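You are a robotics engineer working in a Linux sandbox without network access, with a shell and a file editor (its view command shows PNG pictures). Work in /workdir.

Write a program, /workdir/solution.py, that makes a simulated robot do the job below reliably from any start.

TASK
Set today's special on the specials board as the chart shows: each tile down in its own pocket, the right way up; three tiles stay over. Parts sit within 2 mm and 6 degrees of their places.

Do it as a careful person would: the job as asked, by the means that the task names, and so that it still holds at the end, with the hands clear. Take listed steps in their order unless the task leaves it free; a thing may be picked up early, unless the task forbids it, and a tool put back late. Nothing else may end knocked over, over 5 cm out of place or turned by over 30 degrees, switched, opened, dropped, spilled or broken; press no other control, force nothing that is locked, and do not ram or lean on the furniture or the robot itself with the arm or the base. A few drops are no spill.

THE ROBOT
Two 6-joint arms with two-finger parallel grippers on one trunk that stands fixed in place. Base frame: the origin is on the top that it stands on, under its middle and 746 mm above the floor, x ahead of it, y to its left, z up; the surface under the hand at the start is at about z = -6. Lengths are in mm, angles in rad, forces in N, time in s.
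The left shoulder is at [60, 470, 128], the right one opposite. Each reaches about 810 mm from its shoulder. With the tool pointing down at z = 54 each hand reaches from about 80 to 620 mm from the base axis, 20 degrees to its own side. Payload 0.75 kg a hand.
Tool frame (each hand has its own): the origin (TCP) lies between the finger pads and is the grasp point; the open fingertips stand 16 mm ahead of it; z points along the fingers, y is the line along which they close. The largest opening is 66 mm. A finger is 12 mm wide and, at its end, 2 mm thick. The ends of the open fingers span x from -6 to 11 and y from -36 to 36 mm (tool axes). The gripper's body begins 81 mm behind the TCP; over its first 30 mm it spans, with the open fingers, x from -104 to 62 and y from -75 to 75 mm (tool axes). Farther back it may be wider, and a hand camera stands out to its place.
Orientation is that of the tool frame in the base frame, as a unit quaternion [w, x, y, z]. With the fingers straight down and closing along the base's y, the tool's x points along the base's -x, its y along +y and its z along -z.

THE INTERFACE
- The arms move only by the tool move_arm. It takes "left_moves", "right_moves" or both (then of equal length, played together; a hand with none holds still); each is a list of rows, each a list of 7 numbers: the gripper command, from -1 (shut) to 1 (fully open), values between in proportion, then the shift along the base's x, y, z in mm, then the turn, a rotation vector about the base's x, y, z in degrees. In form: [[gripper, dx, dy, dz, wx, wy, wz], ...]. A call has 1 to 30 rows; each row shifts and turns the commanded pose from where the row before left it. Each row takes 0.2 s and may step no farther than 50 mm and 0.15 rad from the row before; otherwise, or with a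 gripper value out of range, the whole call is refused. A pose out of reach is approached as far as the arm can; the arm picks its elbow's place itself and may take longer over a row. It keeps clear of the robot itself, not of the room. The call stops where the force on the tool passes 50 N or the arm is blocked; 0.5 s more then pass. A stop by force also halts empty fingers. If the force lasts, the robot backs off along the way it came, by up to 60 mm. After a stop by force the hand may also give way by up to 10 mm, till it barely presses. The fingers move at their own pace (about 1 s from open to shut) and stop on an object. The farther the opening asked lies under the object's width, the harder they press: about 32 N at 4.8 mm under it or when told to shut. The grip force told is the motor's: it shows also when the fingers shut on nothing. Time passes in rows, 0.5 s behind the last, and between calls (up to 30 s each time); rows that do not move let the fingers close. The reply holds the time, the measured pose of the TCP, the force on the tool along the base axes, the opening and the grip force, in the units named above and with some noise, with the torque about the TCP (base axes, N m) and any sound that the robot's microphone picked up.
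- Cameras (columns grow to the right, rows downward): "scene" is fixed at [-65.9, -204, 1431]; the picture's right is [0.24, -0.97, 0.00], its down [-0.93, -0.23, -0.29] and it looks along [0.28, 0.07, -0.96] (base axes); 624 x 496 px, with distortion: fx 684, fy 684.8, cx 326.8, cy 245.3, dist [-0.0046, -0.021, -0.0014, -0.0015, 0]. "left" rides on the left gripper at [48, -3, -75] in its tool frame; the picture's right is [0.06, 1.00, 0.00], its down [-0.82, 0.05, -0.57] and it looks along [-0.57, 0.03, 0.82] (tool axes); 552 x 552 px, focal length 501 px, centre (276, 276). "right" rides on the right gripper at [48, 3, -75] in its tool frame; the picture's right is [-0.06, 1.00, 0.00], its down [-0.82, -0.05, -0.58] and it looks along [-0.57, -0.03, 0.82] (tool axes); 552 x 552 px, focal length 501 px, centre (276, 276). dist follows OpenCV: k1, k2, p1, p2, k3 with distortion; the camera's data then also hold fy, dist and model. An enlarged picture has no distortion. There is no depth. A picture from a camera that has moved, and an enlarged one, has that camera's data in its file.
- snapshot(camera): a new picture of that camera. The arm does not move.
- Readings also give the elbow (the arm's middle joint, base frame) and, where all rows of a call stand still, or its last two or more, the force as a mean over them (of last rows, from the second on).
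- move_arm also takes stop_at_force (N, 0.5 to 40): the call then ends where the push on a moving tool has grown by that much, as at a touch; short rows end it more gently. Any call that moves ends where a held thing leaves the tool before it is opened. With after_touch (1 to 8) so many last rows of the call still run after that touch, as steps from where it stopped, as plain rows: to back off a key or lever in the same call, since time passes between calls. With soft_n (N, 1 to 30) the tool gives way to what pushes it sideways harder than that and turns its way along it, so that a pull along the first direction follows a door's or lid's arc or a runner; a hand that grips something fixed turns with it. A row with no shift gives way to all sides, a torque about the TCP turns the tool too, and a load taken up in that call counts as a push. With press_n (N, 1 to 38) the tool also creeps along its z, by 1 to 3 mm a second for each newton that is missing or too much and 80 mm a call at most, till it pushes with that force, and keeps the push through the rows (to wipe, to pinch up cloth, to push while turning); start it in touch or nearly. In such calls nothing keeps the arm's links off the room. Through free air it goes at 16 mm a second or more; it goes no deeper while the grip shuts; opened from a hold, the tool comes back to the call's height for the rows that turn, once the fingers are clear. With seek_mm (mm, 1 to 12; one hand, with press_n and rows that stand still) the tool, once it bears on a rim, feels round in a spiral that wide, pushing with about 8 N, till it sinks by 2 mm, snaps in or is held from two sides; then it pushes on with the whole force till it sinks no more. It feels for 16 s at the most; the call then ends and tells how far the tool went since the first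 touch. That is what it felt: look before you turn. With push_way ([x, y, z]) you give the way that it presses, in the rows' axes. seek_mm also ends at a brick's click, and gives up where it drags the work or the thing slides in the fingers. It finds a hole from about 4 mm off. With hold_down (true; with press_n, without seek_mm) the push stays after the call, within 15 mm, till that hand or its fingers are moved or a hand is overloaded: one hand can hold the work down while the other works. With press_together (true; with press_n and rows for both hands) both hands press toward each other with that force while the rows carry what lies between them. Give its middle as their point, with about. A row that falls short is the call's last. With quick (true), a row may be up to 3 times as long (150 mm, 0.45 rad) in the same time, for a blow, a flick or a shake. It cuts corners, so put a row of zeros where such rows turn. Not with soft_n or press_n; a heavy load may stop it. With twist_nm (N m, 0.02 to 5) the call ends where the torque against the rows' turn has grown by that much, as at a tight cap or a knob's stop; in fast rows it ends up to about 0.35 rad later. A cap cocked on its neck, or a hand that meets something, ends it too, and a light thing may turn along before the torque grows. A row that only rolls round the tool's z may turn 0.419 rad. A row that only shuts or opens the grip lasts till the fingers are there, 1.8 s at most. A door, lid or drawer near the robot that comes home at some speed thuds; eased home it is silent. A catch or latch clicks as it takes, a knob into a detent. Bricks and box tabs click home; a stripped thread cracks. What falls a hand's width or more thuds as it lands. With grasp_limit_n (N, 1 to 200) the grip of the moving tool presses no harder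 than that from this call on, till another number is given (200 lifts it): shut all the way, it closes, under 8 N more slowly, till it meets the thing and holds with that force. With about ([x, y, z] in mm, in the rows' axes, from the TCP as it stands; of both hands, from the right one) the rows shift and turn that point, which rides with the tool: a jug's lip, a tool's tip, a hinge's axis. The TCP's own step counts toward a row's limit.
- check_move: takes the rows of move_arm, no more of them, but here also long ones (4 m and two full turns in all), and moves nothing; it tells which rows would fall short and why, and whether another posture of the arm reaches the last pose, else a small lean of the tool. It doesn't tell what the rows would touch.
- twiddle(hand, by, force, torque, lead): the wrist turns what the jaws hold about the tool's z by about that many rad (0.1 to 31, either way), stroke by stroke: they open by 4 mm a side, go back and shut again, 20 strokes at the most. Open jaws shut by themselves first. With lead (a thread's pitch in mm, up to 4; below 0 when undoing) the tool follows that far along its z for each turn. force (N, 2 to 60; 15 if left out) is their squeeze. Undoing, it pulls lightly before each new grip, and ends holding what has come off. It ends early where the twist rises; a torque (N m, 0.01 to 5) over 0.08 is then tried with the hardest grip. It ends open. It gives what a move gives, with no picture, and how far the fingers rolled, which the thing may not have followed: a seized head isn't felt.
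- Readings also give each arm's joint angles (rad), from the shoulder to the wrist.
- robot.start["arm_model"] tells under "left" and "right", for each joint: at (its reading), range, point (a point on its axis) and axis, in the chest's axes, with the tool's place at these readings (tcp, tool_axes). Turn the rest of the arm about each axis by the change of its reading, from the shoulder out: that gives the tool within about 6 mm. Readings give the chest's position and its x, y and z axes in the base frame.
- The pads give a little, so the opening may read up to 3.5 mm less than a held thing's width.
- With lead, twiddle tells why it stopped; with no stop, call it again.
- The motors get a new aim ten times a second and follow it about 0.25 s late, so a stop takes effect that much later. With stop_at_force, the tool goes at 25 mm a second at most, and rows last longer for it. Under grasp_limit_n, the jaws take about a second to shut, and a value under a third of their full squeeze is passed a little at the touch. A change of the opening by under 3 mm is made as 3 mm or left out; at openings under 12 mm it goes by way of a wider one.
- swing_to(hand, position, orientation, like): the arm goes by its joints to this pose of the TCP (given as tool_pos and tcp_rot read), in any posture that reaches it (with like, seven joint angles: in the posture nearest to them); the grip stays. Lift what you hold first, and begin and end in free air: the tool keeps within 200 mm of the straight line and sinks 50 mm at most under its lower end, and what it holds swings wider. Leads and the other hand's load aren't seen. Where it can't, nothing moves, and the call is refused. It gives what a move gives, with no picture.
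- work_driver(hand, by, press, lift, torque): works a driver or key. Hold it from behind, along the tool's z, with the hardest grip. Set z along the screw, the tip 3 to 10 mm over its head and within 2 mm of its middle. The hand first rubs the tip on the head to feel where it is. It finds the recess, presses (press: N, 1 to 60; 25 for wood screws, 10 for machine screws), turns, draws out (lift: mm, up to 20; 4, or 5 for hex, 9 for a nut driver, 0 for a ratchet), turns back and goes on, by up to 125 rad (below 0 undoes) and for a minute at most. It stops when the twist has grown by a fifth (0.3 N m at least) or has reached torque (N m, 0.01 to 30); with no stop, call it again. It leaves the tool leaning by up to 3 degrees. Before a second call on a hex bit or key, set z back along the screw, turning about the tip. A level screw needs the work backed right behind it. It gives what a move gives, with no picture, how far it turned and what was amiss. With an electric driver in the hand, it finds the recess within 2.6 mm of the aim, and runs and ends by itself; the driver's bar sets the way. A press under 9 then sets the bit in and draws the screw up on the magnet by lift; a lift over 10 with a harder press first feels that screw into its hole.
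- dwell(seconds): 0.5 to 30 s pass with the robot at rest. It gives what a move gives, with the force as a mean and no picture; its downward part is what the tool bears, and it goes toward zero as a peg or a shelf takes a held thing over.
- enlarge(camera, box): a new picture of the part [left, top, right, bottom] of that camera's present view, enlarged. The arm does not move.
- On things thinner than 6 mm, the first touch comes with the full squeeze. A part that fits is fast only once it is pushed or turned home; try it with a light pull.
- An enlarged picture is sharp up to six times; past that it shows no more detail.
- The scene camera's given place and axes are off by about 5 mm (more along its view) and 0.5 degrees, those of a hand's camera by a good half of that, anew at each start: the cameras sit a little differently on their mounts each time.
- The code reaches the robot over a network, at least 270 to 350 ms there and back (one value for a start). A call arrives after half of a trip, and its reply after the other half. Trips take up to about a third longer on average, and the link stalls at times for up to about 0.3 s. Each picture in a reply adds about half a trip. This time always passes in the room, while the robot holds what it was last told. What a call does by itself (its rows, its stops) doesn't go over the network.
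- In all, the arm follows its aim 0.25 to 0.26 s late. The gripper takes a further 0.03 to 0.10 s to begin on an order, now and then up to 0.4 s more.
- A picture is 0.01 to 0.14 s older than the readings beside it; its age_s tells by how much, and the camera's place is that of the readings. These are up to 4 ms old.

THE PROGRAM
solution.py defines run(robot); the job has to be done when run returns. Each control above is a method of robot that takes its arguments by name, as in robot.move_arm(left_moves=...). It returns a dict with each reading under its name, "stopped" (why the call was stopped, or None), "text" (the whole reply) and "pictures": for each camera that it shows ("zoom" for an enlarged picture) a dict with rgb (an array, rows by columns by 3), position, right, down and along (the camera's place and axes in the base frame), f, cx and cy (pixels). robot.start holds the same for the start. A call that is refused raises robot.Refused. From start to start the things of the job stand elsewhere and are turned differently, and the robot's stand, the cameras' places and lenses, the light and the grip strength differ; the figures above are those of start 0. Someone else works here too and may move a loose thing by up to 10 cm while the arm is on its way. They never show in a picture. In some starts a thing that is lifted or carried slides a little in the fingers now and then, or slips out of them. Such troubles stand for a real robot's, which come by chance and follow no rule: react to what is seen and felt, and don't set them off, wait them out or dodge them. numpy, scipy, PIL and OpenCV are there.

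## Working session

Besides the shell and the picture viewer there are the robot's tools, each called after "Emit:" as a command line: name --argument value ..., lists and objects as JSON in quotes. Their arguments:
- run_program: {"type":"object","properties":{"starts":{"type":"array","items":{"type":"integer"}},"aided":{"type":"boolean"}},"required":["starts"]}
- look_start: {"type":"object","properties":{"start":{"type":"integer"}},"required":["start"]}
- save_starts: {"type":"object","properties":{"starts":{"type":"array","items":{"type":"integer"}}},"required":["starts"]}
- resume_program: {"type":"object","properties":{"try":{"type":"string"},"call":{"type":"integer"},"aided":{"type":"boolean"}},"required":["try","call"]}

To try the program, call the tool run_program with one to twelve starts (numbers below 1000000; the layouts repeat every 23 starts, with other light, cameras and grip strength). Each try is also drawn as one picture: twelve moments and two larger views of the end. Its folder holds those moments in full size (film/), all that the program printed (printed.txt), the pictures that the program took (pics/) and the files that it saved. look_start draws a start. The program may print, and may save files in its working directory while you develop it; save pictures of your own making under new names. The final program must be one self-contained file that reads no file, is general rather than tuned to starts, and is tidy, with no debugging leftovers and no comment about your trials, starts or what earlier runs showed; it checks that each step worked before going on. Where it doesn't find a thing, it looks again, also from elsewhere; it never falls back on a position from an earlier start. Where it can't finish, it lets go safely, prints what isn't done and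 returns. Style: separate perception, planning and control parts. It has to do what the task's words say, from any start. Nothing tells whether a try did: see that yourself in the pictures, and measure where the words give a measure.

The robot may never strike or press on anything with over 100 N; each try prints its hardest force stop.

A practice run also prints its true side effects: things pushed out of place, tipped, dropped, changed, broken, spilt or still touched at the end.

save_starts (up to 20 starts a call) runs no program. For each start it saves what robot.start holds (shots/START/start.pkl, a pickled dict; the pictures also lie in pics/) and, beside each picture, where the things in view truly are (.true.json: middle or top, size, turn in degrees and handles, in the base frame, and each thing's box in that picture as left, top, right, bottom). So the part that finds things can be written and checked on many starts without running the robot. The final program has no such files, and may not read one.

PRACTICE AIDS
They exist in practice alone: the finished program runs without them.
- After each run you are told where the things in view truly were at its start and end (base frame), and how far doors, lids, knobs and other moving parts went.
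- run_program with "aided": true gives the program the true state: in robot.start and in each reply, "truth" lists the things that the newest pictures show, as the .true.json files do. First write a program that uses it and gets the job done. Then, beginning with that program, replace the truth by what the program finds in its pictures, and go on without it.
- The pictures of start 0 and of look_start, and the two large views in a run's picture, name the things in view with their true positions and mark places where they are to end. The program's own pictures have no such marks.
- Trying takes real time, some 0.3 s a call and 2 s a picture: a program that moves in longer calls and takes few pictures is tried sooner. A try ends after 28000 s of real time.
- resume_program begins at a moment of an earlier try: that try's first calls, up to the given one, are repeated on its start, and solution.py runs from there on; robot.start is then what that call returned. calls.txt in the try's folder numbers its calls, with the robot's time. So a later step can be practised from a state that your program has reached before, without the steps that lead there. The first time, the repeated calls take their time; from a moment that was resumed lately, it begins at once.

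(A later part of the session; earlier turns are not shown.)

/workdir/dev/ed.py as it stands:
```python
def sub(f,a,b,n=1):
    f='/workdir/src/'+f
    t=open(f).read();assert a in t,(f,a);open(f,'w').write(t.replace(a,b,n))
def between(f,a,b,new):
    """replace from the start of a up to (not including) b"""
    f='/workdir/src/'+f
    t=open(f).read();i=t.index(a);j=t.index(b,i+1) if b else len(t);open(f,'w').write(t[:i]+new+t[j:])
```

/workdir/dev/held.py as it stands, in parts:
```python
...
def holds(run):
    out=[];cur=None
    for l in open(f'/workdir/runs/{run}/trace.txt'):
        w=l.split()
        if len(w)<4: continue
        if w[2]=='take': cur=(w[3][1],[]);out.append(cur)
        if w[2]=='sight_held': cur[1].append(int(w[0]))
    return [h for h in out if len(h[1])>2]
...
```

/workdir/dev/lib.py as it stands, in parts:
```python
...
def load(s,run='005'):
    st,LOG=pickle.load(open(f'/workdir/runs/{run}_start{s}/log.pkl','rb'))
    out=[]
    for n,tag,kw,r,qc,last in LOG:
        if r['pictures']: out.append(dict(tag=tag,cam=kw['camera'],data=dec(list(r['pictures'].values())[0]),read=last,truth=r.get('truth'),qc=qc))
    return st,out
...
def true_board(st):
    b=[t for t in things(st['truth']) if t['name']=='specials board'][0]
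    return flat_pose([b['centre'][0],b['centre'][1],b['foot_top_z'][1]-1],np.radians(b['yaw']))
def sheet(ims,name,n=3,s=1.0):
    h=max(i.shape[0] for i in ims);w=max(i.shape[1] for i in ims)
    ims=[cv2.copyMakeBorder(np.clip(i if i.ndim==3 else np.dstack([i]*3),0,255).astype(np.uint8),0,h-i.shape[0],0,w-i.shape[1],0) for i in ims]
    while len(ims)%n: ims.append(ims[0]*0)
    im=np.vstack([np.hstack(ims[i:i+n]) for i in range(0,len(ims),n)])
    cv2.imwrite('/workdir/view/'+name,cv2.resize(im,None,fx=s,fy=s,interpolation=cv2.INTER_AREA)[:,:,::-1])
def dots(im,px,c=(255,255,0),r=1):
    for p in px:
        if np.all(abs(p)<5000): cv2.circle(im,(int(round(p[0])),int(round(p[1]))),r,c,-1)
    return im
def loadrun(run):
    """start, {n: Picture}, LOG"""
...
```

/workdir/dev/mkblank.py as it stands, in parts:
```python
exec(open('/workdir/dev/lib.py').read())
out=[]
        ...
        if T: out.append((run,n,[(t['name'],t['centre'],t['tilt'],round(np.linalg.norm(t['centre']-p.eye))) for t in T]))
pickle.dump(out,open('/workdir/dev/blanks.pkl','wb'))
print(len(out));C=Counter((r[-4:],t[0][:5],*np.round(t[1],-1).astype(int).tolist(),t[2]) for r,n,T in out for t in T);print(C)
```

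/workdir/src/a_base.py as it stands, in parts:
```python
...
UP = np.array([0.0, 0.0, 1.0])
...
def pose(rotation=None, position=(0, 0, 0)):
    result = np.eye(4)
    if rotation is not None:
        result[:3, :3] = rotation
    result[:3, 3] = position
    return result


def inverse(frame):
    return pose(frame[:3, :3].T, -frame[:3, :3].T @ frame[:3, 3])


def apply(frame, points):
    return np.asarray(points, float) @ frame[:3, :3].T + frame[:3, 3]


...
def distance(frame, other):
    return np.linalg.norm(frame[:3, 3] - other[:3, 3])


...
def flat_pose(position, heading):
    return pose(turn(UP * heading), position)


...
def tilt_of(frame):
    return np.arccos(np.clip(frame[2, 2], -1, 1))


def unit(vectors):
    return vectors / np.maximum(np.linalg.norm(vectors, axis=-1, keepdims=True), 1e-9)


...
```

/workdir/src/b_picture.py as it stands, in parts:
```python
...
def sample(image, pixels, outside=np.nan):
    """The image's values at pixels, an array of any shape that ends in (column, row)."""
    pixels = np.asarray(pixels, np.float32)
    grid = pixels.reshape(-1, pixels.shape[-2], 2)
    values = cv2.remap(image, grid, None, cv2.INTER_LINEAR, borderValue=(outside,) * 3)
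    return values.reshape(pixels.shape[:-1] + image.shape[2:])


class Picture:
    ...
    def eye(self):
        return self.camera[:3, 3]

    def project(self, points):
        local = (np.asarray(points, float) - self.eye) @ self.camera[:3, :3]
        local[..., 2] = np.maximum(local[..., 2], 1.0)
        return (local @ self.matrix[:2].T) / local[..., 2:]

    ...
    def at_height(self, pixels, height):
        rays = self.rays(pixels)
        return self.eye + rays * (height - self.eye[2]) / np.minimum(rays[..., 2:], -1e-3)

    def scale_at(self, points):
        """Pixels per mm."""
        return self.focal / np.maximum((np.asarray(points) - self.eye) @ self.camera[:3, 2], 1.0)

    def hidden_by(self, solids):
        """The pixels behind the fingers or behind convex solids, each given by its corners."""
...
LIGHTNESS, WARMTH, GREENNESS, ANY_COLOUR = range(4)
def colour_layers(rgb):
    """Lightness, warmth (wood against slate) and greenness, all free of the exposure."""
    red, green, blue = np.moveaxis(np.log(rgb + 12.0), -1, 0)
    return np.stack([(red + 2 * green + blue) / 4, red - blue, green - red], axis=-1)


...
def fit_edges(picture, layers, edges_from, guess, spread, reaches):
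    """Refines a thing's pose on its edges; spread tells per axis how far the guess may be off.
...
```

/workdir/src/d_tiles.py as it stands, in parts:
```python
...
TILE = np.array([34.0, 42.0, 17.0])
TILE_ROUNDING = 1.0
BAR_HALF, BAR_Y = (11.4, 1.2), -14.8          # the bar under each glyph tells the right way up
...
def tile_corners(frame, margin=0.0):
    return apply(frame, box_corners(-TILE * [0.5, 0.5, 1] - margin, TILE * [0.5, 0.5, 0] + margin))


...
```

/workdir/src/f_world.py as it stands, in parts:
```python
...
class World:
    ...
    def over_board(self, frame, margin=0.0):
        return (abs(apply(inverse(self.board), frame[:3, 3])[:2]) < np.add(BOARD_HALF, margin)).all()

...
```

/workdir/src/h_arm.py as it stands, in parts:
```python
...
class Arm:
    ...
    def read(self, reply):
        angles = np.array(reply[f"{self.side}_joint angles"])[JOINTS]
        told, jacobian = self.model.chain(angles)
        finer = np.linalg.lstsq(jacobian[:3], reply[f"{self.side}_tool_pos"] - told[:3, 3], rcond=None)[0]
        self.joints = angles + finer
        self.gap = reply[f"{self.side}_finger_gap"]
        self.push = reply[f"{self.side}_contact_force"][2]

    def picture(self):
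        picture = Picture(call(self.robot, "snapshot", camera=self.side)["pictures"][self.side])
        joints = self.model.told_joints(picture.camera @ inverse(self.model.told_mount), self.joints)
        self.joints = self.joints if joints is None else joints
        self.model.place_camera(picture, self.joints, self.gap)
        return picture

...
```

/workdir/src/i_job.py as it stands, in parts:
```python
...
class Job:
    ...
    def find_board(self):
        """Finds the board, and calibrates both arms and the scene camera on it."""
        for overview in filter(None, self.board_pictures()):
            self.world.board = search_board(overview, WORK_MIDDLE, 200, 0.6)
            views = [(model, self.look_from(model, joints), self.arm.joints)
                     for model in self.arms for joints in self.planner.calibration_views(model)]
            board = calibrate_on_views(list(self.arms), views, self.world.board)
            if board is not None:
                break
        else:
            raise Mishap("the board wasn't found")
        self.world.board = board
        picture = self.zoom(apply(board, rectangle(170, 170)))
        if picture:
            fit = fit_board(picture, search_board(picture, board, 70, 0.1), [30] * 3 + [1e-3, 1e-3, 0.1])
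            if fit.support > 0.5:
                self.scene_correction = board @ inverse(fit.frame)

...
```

View /workdir/view/a.png

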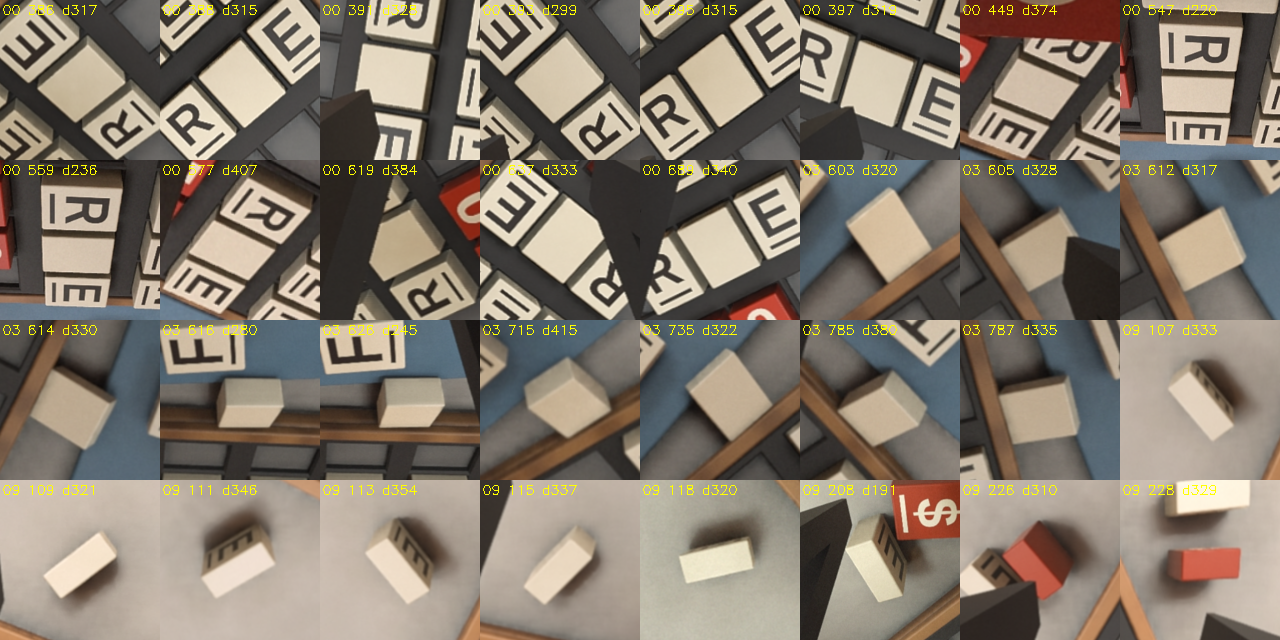

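```bash
cd /workdir && cp -r src /workdir/dev/src_020 && cat > /tmp/e.py <<'E'
exec(open('/workdir/dev/ed.py').read())
between('d_tiles.py','def tile_edges(eye):','def face_poses','''def box_edges(eye):
    """The outline of a tile and the creases between its visible sides."""
    edges = []
    axes = np.eye(3)
    half = TILE / 2 - TILE_ROUNDING
    for axis, first, second in itertools.product(range(3), (-1, 1), (-1, 1)):
        normals = np.array([axes[axis - 1] * first, axes[axis - 2] * second])
        middle = normals.sum(axis=0) * half - UP * TILE[2] / 2
        view = unit((eye - middle) * (1 - axes[axis]))
        widths = (normals @ view) * TILE[[axis - 2, axis - 1]]
        across = np.cross(axes[axis], view)
        if widths.max() < 0 or 0 < widths.min() < 2 or abs(unit(eye - middle)[axis]) > 0.96:
            continue
        if widths.min() > 0:
            outward, weight = unit(normals.sum(axis=0)), 0.3
        else:
            outward, weight = across * np.sign(across @ normals.sum(axis=0)), 1.0
        for offset in np.linspace(2.5 - half[axis], half[axis] - 2.5, int(half[axis] * 0.8)):
            point = middle + outward * TILE_ROUNDING + axes[axis] * offset
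            edges.append((point, axes[axis] / 2, across, ANY_COLOUR, weight))
    return edges


def tile_edges(eye):
    """The edges of a tile's body and of its bar."""
    right, top, _ = np.eye(3)
    edges = box_edges(eye)
    for sign in (-1, 1):
        edges += [(np.array([x, BAR_Y + sign * BAR_HALF[1], 0]), right / 2, top * sign, 1, 0.1)
                  for x in np.linspace(-9, 9, 7)]
        edges.append((np.array([sign * BAR_HALF[0], BAR_Y, 0]), top / 4, right * sign, 1, 2.0))
    return edges


''')
open('/workdir/src/d_tiles.py','a').write('''

class Side:
    """A side of a tile, with its frame in the tile's and the tile's size along that frame's axes."""

    def __init__(self, x_axis, y_axis):
        rotation = np.transpose([x_axis, y_axis, np.cross(x_axis, y_axis)])
        self.pose = pose(rotation, (rotation[:, 2] - UP) * TILE / 2)
        self.size = TILE @ abs(rotation)


FRONT, BACK = Side((1, 0, 0), (0, 1, 0)), Side((-1, 0, 0), (0, 1, 0))
BLANK_SIDES = (BACK, Side((0, 0, 1), (0, 1, 0)), Side((0, 0, 1), (1, 0, 0)))


def upper_side(frame):
    return max((FRONT, *BLANK_SIDES), key=lambda side: (frame @ side.pose)[2, 2])


def top_of(frame):
    return frame @ upper_side(frame).pose


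def turned_about(frame):
    """The pose of a tile that fills the same room, turned by half a turn on the spot."""
    return top_of(frame) @ flat_pose((0, 0, 0), np.pi) @ inverse(upper_side(frame).pose)


def shows_blank(picture, frame):
    """Whether the top of a tile in this pose would be evenly red or evenly bright."""
    half = upper_side(frame).size / 2 - 4
    grid = np.array(list(itertools.product(*np.linspace(-half, half, 12).T[:2], [0])))
    colours = sample(picture.rgb, picture.project(apply(top_of(frame), grid)))
    (_, least, _), (red, green, _), (_, most, _) = np.percentile(colours, [3, 50, 97], axis=0)
    return most < 1.25 * least + 8 and (red > 1.6 * green or green > 0.55 * np.percentile(picture.grey, 99.8))


def blank_guesses(picture, height):
    """Poses of tiles whose tops would be the even rectangles that the picture shows at about a height."""
    layers = colour_layers(cv2.GaussianBlur(picture.rgb, (0, 0), 1.3))
    slope = np.linalg.norm(np.gradient(layers, axis=(0, 1)), axis=(0, 3))
    for level in np.median(slope) * np.array([2, 3, 5, 9]):
        even = cv2.morphologyEx(np.uint8(slope < level), cv2.MORPH_OPEN, np.ones((3, 3)))
        for outline in cv2.findContours(even, cv2.RETR_LIST, cv2.CHAIN_APPROX_SIMPLE)[0]:
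            if cv2.contourArea(outline) < 300:
                continue
            flat = np.float32(picture.at_height(outline[:, 0], height)[:, :2])
            middle, sizes, angle = cv2.minAreaRect(flat)
            if cv2.contourArea(flat) < 0.7 * np.prod(sizes):
                continue
            heading = np.radians(angle) + np.pi / 2 * (sizes[0] > sizes[1])
            sizes = np.sort(sizes) + 5 / picture.scale_at([*middle, height])
            for side in BLANK_SIDES:
                ratios = side.size[:2] / sizes
                position = picture.eye + ([*middle, height] - picture.eye) * ratios[1]
                if ratios.max() < 1.3 * ratios.min() and abs(position[2] - height) < 50:
                    yield flat_pose(position, heading) @ inverse(side.pose)


def find_overturned(picture, table):
    """The poses of the tiles that a hand's picture shows with a blank side uppermost."""
    layers = cv2.GaussianBlur(picture.rgb, (0, 0), 1.0) / 100
    layers[picture.hidden_by([])] = np.nan
    fits = [fit_edges(picture, layers, box_edges, guess, [15] * 3 + [0.1] * 3, (4.0, 3.0, 2.0, 1.0))
            for guess in blank_guesses(picture, table + 30) if shows_blank(picture, guess)]
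    frames = []
    for fit in sorted(fits, key=lambda fit: -fit.support):
        top, foot = top_of(fit.frame), tile_corners(fit.frame)[:, 2].min()
        if (fit.support > 0.8 and fit.count > 45 and -12 < foot - table < 45 and tilt_of(top) < 0.6
                and all(distance(top, top_of(frame)) > 25 for frame in frames)):
            frames.append(fit.frame)
    return frames
''')
E
python /tmp/e.py; cat > dev/t_blank.py <<'E'
exec(open('/workdir/dev/lib.py').read())
out=pickle.load(open('/workdir/dev/blanks.pkl','rb'));R={};ims=[]
cen=lambda f:apply(f,[0,0,-8.5]);hit=tot=0;t0=time.time()
def crop(p,c,txt,f=None):
    im=p.rgb.copy()
    if f is not None:dots(im,p.project(apply(f,np.array([e[0] for e in box_edges(apply(inverse(f),p.eye))]))),(0,255,0))
    s=int(45*p.scale_at(np.array(c)));im=cv2.resize(cv2.getRectSubPix(im,(2*s,2*s),tuple(p.project(np.array([c]))[0])),(160,160)).astype(np.uint8);cv2.putText(im,txt,(2,14),0,.45,(255,255,0),1);ims.append(im)
if len(sys.argv)==1:
  for run,n,T in out:
    if run not in R:R[run]=loadrun(run)
    st,P,_=R[run];p=P[n];tab=true_board(st)[2,3]-20;F=find_overturned(p,tab);s=''
    for t in T:
        tot+=1;m=[f for f in F if np.linalg.norm(cen(f)-t[1])<15]
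        if m: hit+=1;s+=f' d{t[3]} {(cen(m[0])-t[1]).round()} t{np.degrees(tilt_of(m[0])):.0f}/{t[2]} h{upper_side(m[0]).size[2]:.0f}';F=[f for f in F if f is not m[0]]
        else: s+=' MISS';crop(p,t[1],f'{run[-2:]} {n}')
    for f in F: crop(p,cen(f),f'X {n}',f)
    print(n,s,'extra'*len(F),end=' | ')
  print(hit,tot,(time.time()-t0)/len(out))
else:
  for run in sys.argv[1:]:
    st,P,_=loadrun(run);tab=float([l for l in open(f'/workdir/runs/{run}/trace.txt') if ' calibrate ' in l][-1].split('[')[2].split(']')[0].split()[2])-20
    for n in P:
        p=P[n]
        if not p.fingers or p.eye[2]-tab<140: continue
        tot+=1
        for f in find_overturned(p,tab): hit+=1;crop(p,cen(f),f'{run[-3:]} {n}',f)
  print(hit,tot,(time.time()-t0)/tot)
if ims:sheet(ims[:32],'a.png',8,1)
E
python dev/t_blank.py
```

```text
386  d317 [-2. -2.  4.] t178/180 h17  | 388  d315 [-3.  1. -4.] t178/180 h17  | 391  MISS  | 393  d299 [-1.  0. -1.] t174/180 h17  | 395  d315 [-2. -0. -1.] t178/180 h17  | 397  d319 [-5.  2. -9.] t176/180 h17  | 449  d374 [-0. -4. -1.] t178/180 h17  | 547  d220 [-1. -1.  2.] t179/180 h17  | 559  MISS  | 577  d407 [-1. -4. -1.] t178/180 h17  | 619  MISS  | 637  d333 [-2. -2.  6.] t178/180 h17  | 689  d340 [-2. -2.  5.] t178/180 h17  | 603  d320 [-6.  3.  3.] t177/163 h17  | 605  MISS  | 612  d317 [-6.  2.  4.] t178/163 h17  | 614  d330 [-5.  2.  4.] t174/163 h17  | 616  MISS  | 626  MISS  | 715  MISS  | 735  d322 [-5.  2.  9.] t178/163 h17  | 785  MISS  | 787  d335 [-5.  2.  4.] t175/163 h17  | 107  d333 [1. 1. 1.] t89/90 h34  | 109  MISS  | 111  d346 [0. 2. 0.] t89/90 h34  | 113  d354 [0. 2. 2.] t90/90 h34  | 115  d337 [2. 1. 0.] t90/90 h34  | 118  MISS  | 208  d191 [-1.  1. -0.] t90/90 h34  | 226  d310 [ 0.  0. -1.] t90/90 h42  | 228  d329 [-2.  3. -5.]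 t89/90 h42 extra | 231  d347 [-0.  2.  0.] t90/90 h34 d334 [-2.  2. -3.] t89/90 h42  | 235  MISS MISS  | 238  d351 [-1.  2. -2.] t90/90 h34  | 276  MISS  | 281  d317 [-0.  2.  0.] t89/90 h34 d327 [-1.  5. -7.] t91/90 h42  | 345  d410 [1. 3. 0.] t89/90 h34 d416 [-1.  5. -3.] t90/90 h42  | 519  d202 [-1.  2. -1.] t89/90 h42  | 521  MISS  | 526  d322 [1. 1. 1.] t90/90 h34 d300 [ 1.  1. -1.] t90/90 h42  | 32 46 0.12876311162622964
```

View /workdir/view/a.png

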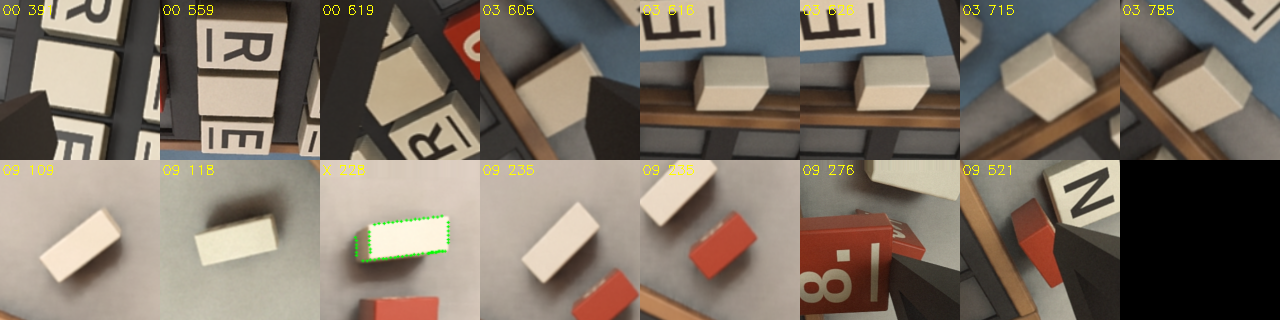

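```bash
cd /workdir && sed -i 's/fit.count > 45 and/fit.count > 30 and/; s/\[15\] \* 3 + \[0.1\] \* 3, (4.0, 3.0/[15] * 3 + [0.2] * 3, (4.0, 3.0/' src/d_tiles.py && python dev/t_blank.py | cut -c1-2500; python dev/t_blank.py 020_start294800 020_start476469 020_start43152 020_start874992 020_start237920 020_start759144 019_start6907
```

```text
386  d317 [-2. -1.  3.] t178/180 h17  | 388  d315 [-3.  1. -4.] t178/180 h17  | 391  d328 [-2.  0.  1.] t174/180 h17  | 393  d299 [-1.  0. -0.] t174/180 h17  | 395  d315 [-2. -0. -1.] t178/180 h17  | 397  d319 [-5.  2. -9.] t175/180 h17  | 449  d374 [-0. -4. -1.] t178/180 h17  | 547  MISS  | 559  MISS  | 577  d407 [-1. -4. -1.] t178/180 h17  | 619  MISS  | 637  d333 [-2. -3.  7.] t177/180 h17  | 689  d340 [-2. -2.  6.] t178/180 h17  | 603  d320 [-6.  3.  2.] t177/163 h17  | 605  MISS  | 612  d317 [-6.  2.  6.] t175/163 h17  | 614  d330 [-5.  2.  4.] t173/163 h17  | 616  MISS  | 626  MISS  | 715  MISS  | 735  d322 [-6.  3.  4.] t168/163 h17  | 785  MISS  | 787  d335 [-6.  2.  1.] t166/163 h17  | 107  d333 [1. 1. 1.] t89/90 h34  | 109  d321 [ 3.  1. -8.] t91/90 h34  | 111  d346 [0. 2. 0.] t89/90 h34  | 113  d354 [0. 2. 2.] t90/90 h34  | 115  d337 [2. 1. 0.] t90/90 h34  | 118  d320 [ -3.   0. -10.] t92/90 h34  | 208  d191 [-1.  1. -0.] t90/90 h34  | 226  d310 [ 0.  0. -1.] t90/90 h42  | 228  d329 [-2.  3. -5.] t89/90 h42 extraextra | 231  d347 [-0.  2.  0.] t90/90 h34 d334 [-2.  2. -3.] t89/90 h42  | 235  d317 [1. 2. 1.] t90/90 h34 d314 [ 2.  3. -2.] t86/90 h42  | 238  d351 [-1.  2. -2.] t89/90 h34  | 276  MISS  | 281  d317 [-0.  2.  0.] t89/90 h34 d327 [-1.  6. -8.] t91/90 h42  | 345  d410 [1. 3. 0.] t89/90 h34 d416 [-1.  5. -3.] t90/90 h42  | 519  d202 [-1.  2. -1.] t89/90 h42  | 521  MISS  | 526  d322 [1. 1. 1.] t90/90 h34 d300 [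 1.  1. -1.] t90/90 h42  | 36 46 0.1278781716416522
68 582 0.09741005168338002
```

View /workdir/view/a.png

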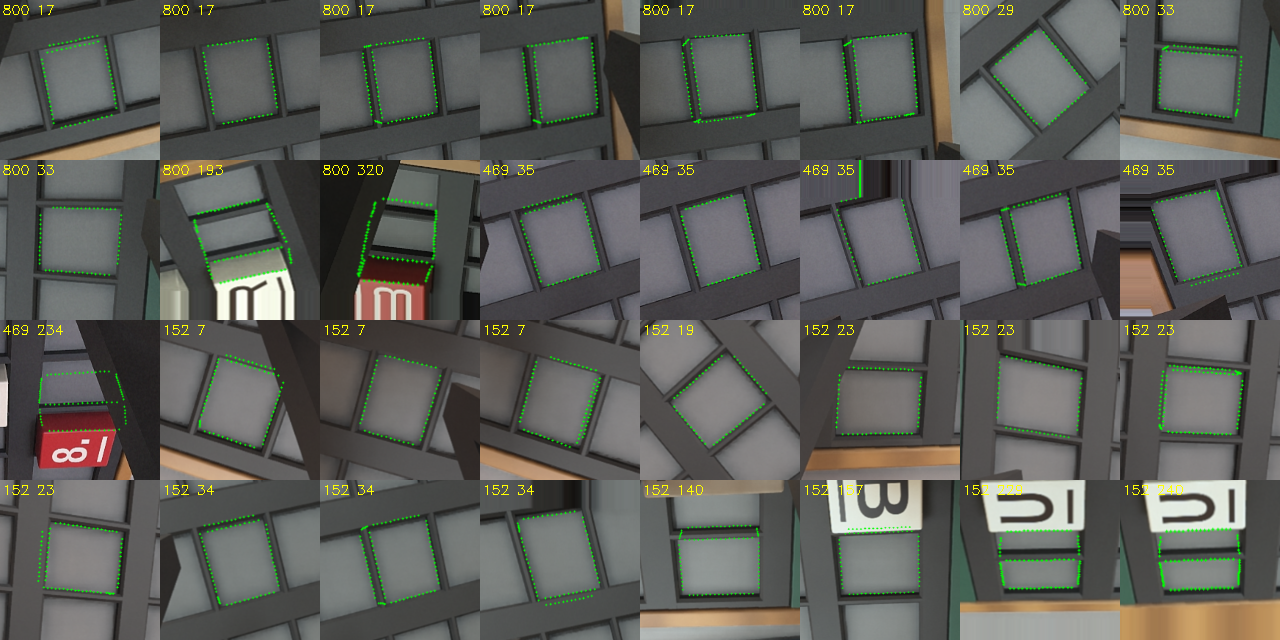

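```bash
cd /workdir && python - <<'E'
t=open('dev/t_blank.py').read()
t=t.replace("tab=float([l for l in open(f'/workdir/runs/{run}/trace.txt') if ' calibrate ' in l][-1].split('[')[2].split(']')[0].split()[2])-20","l=[l for l in open(f'/workdir/runs/{run}/trace.txt') if ' calibrate ' in l][-1].split('[')[2].split(']');W=World(flat_pose(np.array(l[0].split(),float),np.radians(float(l[1].split()[0][1:]))));tab=W.table")
t=t.replace("for f in find_overturned(p,tab): hit+=1;crop(p,cen(f),f'{run[-3:]} {n}',f)","""for f in find_overturned(p,tab):
            z=top_of(f)[2,3]-tab;print(round(z),'b' if W.over_board(f) else 'T',round(tile_corners(f)[:,2].min()-tab),end=' | ')
            if W.over_board(f) and tile_corners(f)[:,2].min()<tab+7: continue
            hit+=1;crop(p,cen(f),f'{run[-3:]} {n} z{z:.0f}',f)""")
open('dev/t_blank.py','w').write(t)
E
python dev/t_blank.py 020_start{294800,476469,43152,874992,237920,759144,441370,697569,142467,873340,801008,396094} 019_start6907 | tail -c 1500
```

```text
19 b 0 | 20 b 3 | 33 b 14 | 24 b 7 | 34 b 15 | 23 b 4 | 11 b -8 | 20 b 2 | 17 b -2 | 40 b 4 | 36 b -9 | 29 b 7 | 18 b -3 | 39 b 19 | 30 b 12 | 26 b 8 | 39 b 1 | 10 b -8 | 20 b 2 | 15 b -7 | 17 b -1 | 12 b -8 | 9 b -9 | 10 b -10 | 17 b -2 | 15 b -7 | 19 b 0 | 10 b -9 | 14 b -4 | 16 b -4 | 20 b 1 | 18 b -1 | 49 b 5 | 49 b 4 | 17 b -2 | 21 b 3 | 31 b 12 | 15 b -3 | 19 b -3 | 16 b -4 | 21 b 3 | 18 b 0 | 19 b -1 | 23 T 2 | 46 b 1 | 17 b -3 | 13 b -6 | 22 b 4 | 20 b 1 | 26 b 4 | 10 b -8 | 22 b 2 | 23 b 0 | 8 b -10 | 41 b -1 | 25 b 6 | 18 b -8 | 17 T -3 | 17 T -3 | 18 b -1 | 17 b -2 | 42 b -1 | 17 b -4 | 11 b -8 | 14 b -5 | 9 b -9 | 36 b 16 | 18 b 0 | 24 b 6 | 33 b 13 | 39 b 18 | 17 b -1 | 27 b 7 | 26 b 7 | 32 b 12 | 13 b -5 | 16 b -5 | 12 b -6 | 9 b -9 | 14 b -5 | 18 b 0 | 14 b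 -4 | 10 b -8 | 27 b 9 | 21 b 3 | 37 b 19 | 35 b 14 | 21 b 1 | 53 b 10 | 39 b 3 | 41 b 6 | 25 b -10 | 17 b -1 | 11 b -7 | 9 b -9 | 27 b 7 | 14 b -4 | 29 b -7 | 29 b -6 | 19 b 1 | 25 b 7 | 23 b 6 | 18 b -1 | 14 b -6 | 23 b 4 | 21 b 2 | 17 b -4 | 31 b 10 | 31 b -5 | 30 b 12 | 29 b 11 | 24 b 3 | 7 b -12 | 23 b 2 | 18 b -1 | 7 b -11 | 37 b 18 | 13 b -5 | 8 b -10 | 21 b -1 | 7 b -11 | 15 b -5 | 12 b -6 | 14 b -3 | 34 b -4 | 57 b 14 | 41 b 5 | 43 b 8 | 26 1037 0.09367489538864092
```

View /workdir/view/a.png

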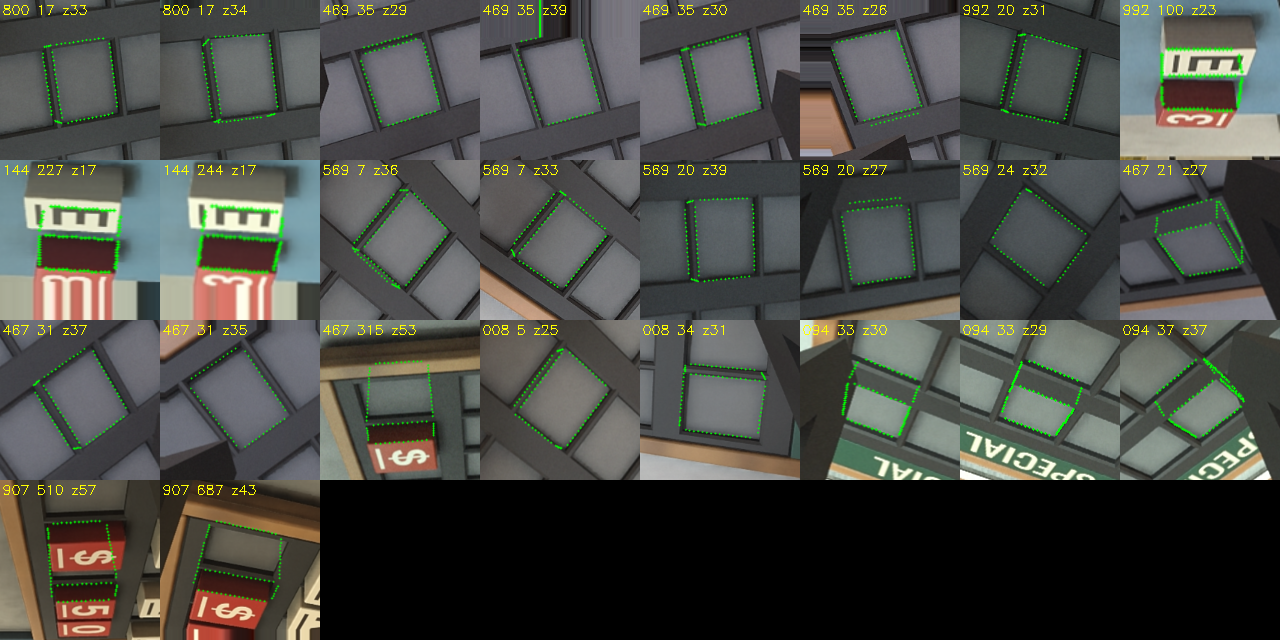

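```bash
cd /workdir && cat > /tmp/a.py <<'E'
exec(open('/workdir/dev/lib.py').read())
def feat(p,f):
    top=top_of(f);h=upper_side(f).size/2
    g=lambda hh,n:np.array(list(itertools.product(*np.linspace(-hh,hh,n).T[:2],[0])))
    c=np.median(sample(p.rgb,p.project(apply(top,g(h-4,12)))),axis=0)
    s=sample(p.rgb,p.project(apply(top,g(h+15,24))));s=s[np.isfinite(s).all(1)]
    d=np.percentile(s,20,axis=0)
    return np.array([c[1]/d[1],np.log(c[0]/c[2])-np.log(d[0]/d[2]),c[0]/np.percentile(p.grey,99.8),c[0]/c[1],unit(p.eye-top[:3,3])[2]])
out=pickle.load(open('/workdir/dev/blanks.pkl','rb'));R={};A=[]
for run,n,T in out:
    if run not in R:R[run]=loadrun(run)
    st,P,_=R[run];p=P[n]
    A+=[np.r_[int(run[-2:]),feat(p,f)] for f in find_overturned(p,true_board(st)[2,3]-20) if any(np.linalg.norm(apply(f,[0,0,-8.5])-t[1])<15 for t in T)]
A=np.array(A)
for k in(0,3,9):
  for red in (0,1):
    a=A[(A[:,0]==k)&((A[:,4]>1.6)==red),1:]
    if len(a):print(k,red,a.min(0),a.max(0))
B=[]
for run in ['020_start%d'%s for s in(294800,476469,874992,759144,697569,142467,801008,396094)]:
    st,P,_=loadrun(run);l=[l for l in open(f'/workdir/runs/{run}/trace.txt') if ' calibrate ' in l][-1].split('[')[2].split(']');tab=float(l[0].split()[2])-20
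    for n in P:
        p=P[n]
        if p.fingers and p.eye[2]-tab>140:B+=[feat(p,f) for f in find_overturned(p,tab)]
B=np.array(B)
for red in(0,1):print('FP',red,np.percentile(B[(B[:,3]>1.6)==red],[0,50,90,97,100],axis=0))
E
python /tmp/a.py
```

```text
0 0 [ 3.65 -0.02  0.9   1.06  0.68] [4.66 0.16 0.99 1.1  0.99]
3 0 [2.22 0.01 0.97 1.11 0.95] [2.44 0.21 1.04 1.12 1.  ]
9 0 [ 1.48 -0.3   0.97  1.03  0.75] [4.88 0.05 1.07 1.08 1.  ]
9 1 [0.99 0.14 0.72 1.72 0.73] [2.04 0.8  0.88 2.49 0.99]
FP 0 [[ nan  nan  nan  nan 0.44]
 [ nan  nan  nan  nan 0.94]
 [ nan  nan  nan  nan 0.99]
 [ nan  nan  nan  nan 0.99]
 [ nan  nan  nan  nan 0.99]]
FP 1 [[ 0.74 -0.03  0.23  1.84  0.3 ]
 [ 0.94  0.31  0.28  1.98  0.5 ]
 [ 0.98  0.6   0.32  2.61  0.59]
 [ 1.    0.69  0.34  2.65  0.62]
 [ 1.    0.73  0.34  2.67  0.63]]
```

```bash
cd /workdir && sed -i 's/np.percentile(B/np.nanpercentile(B/' /tmp/a.py && python /tmp/a.py | sed -n 5,9p
```

```text
FP 0 [[ 1.52 -0.23  0.51  0.91  0.44]
 [ 1.76 -0.03  0.56  0.96  0.94]
 [ 2.33 -0.    0.61  1.02  0.99]
 [ 2.82  0.01  0.63  1.03  0.99]
 [ 3.17  0.08  0.68  1.04  0.99]]
```

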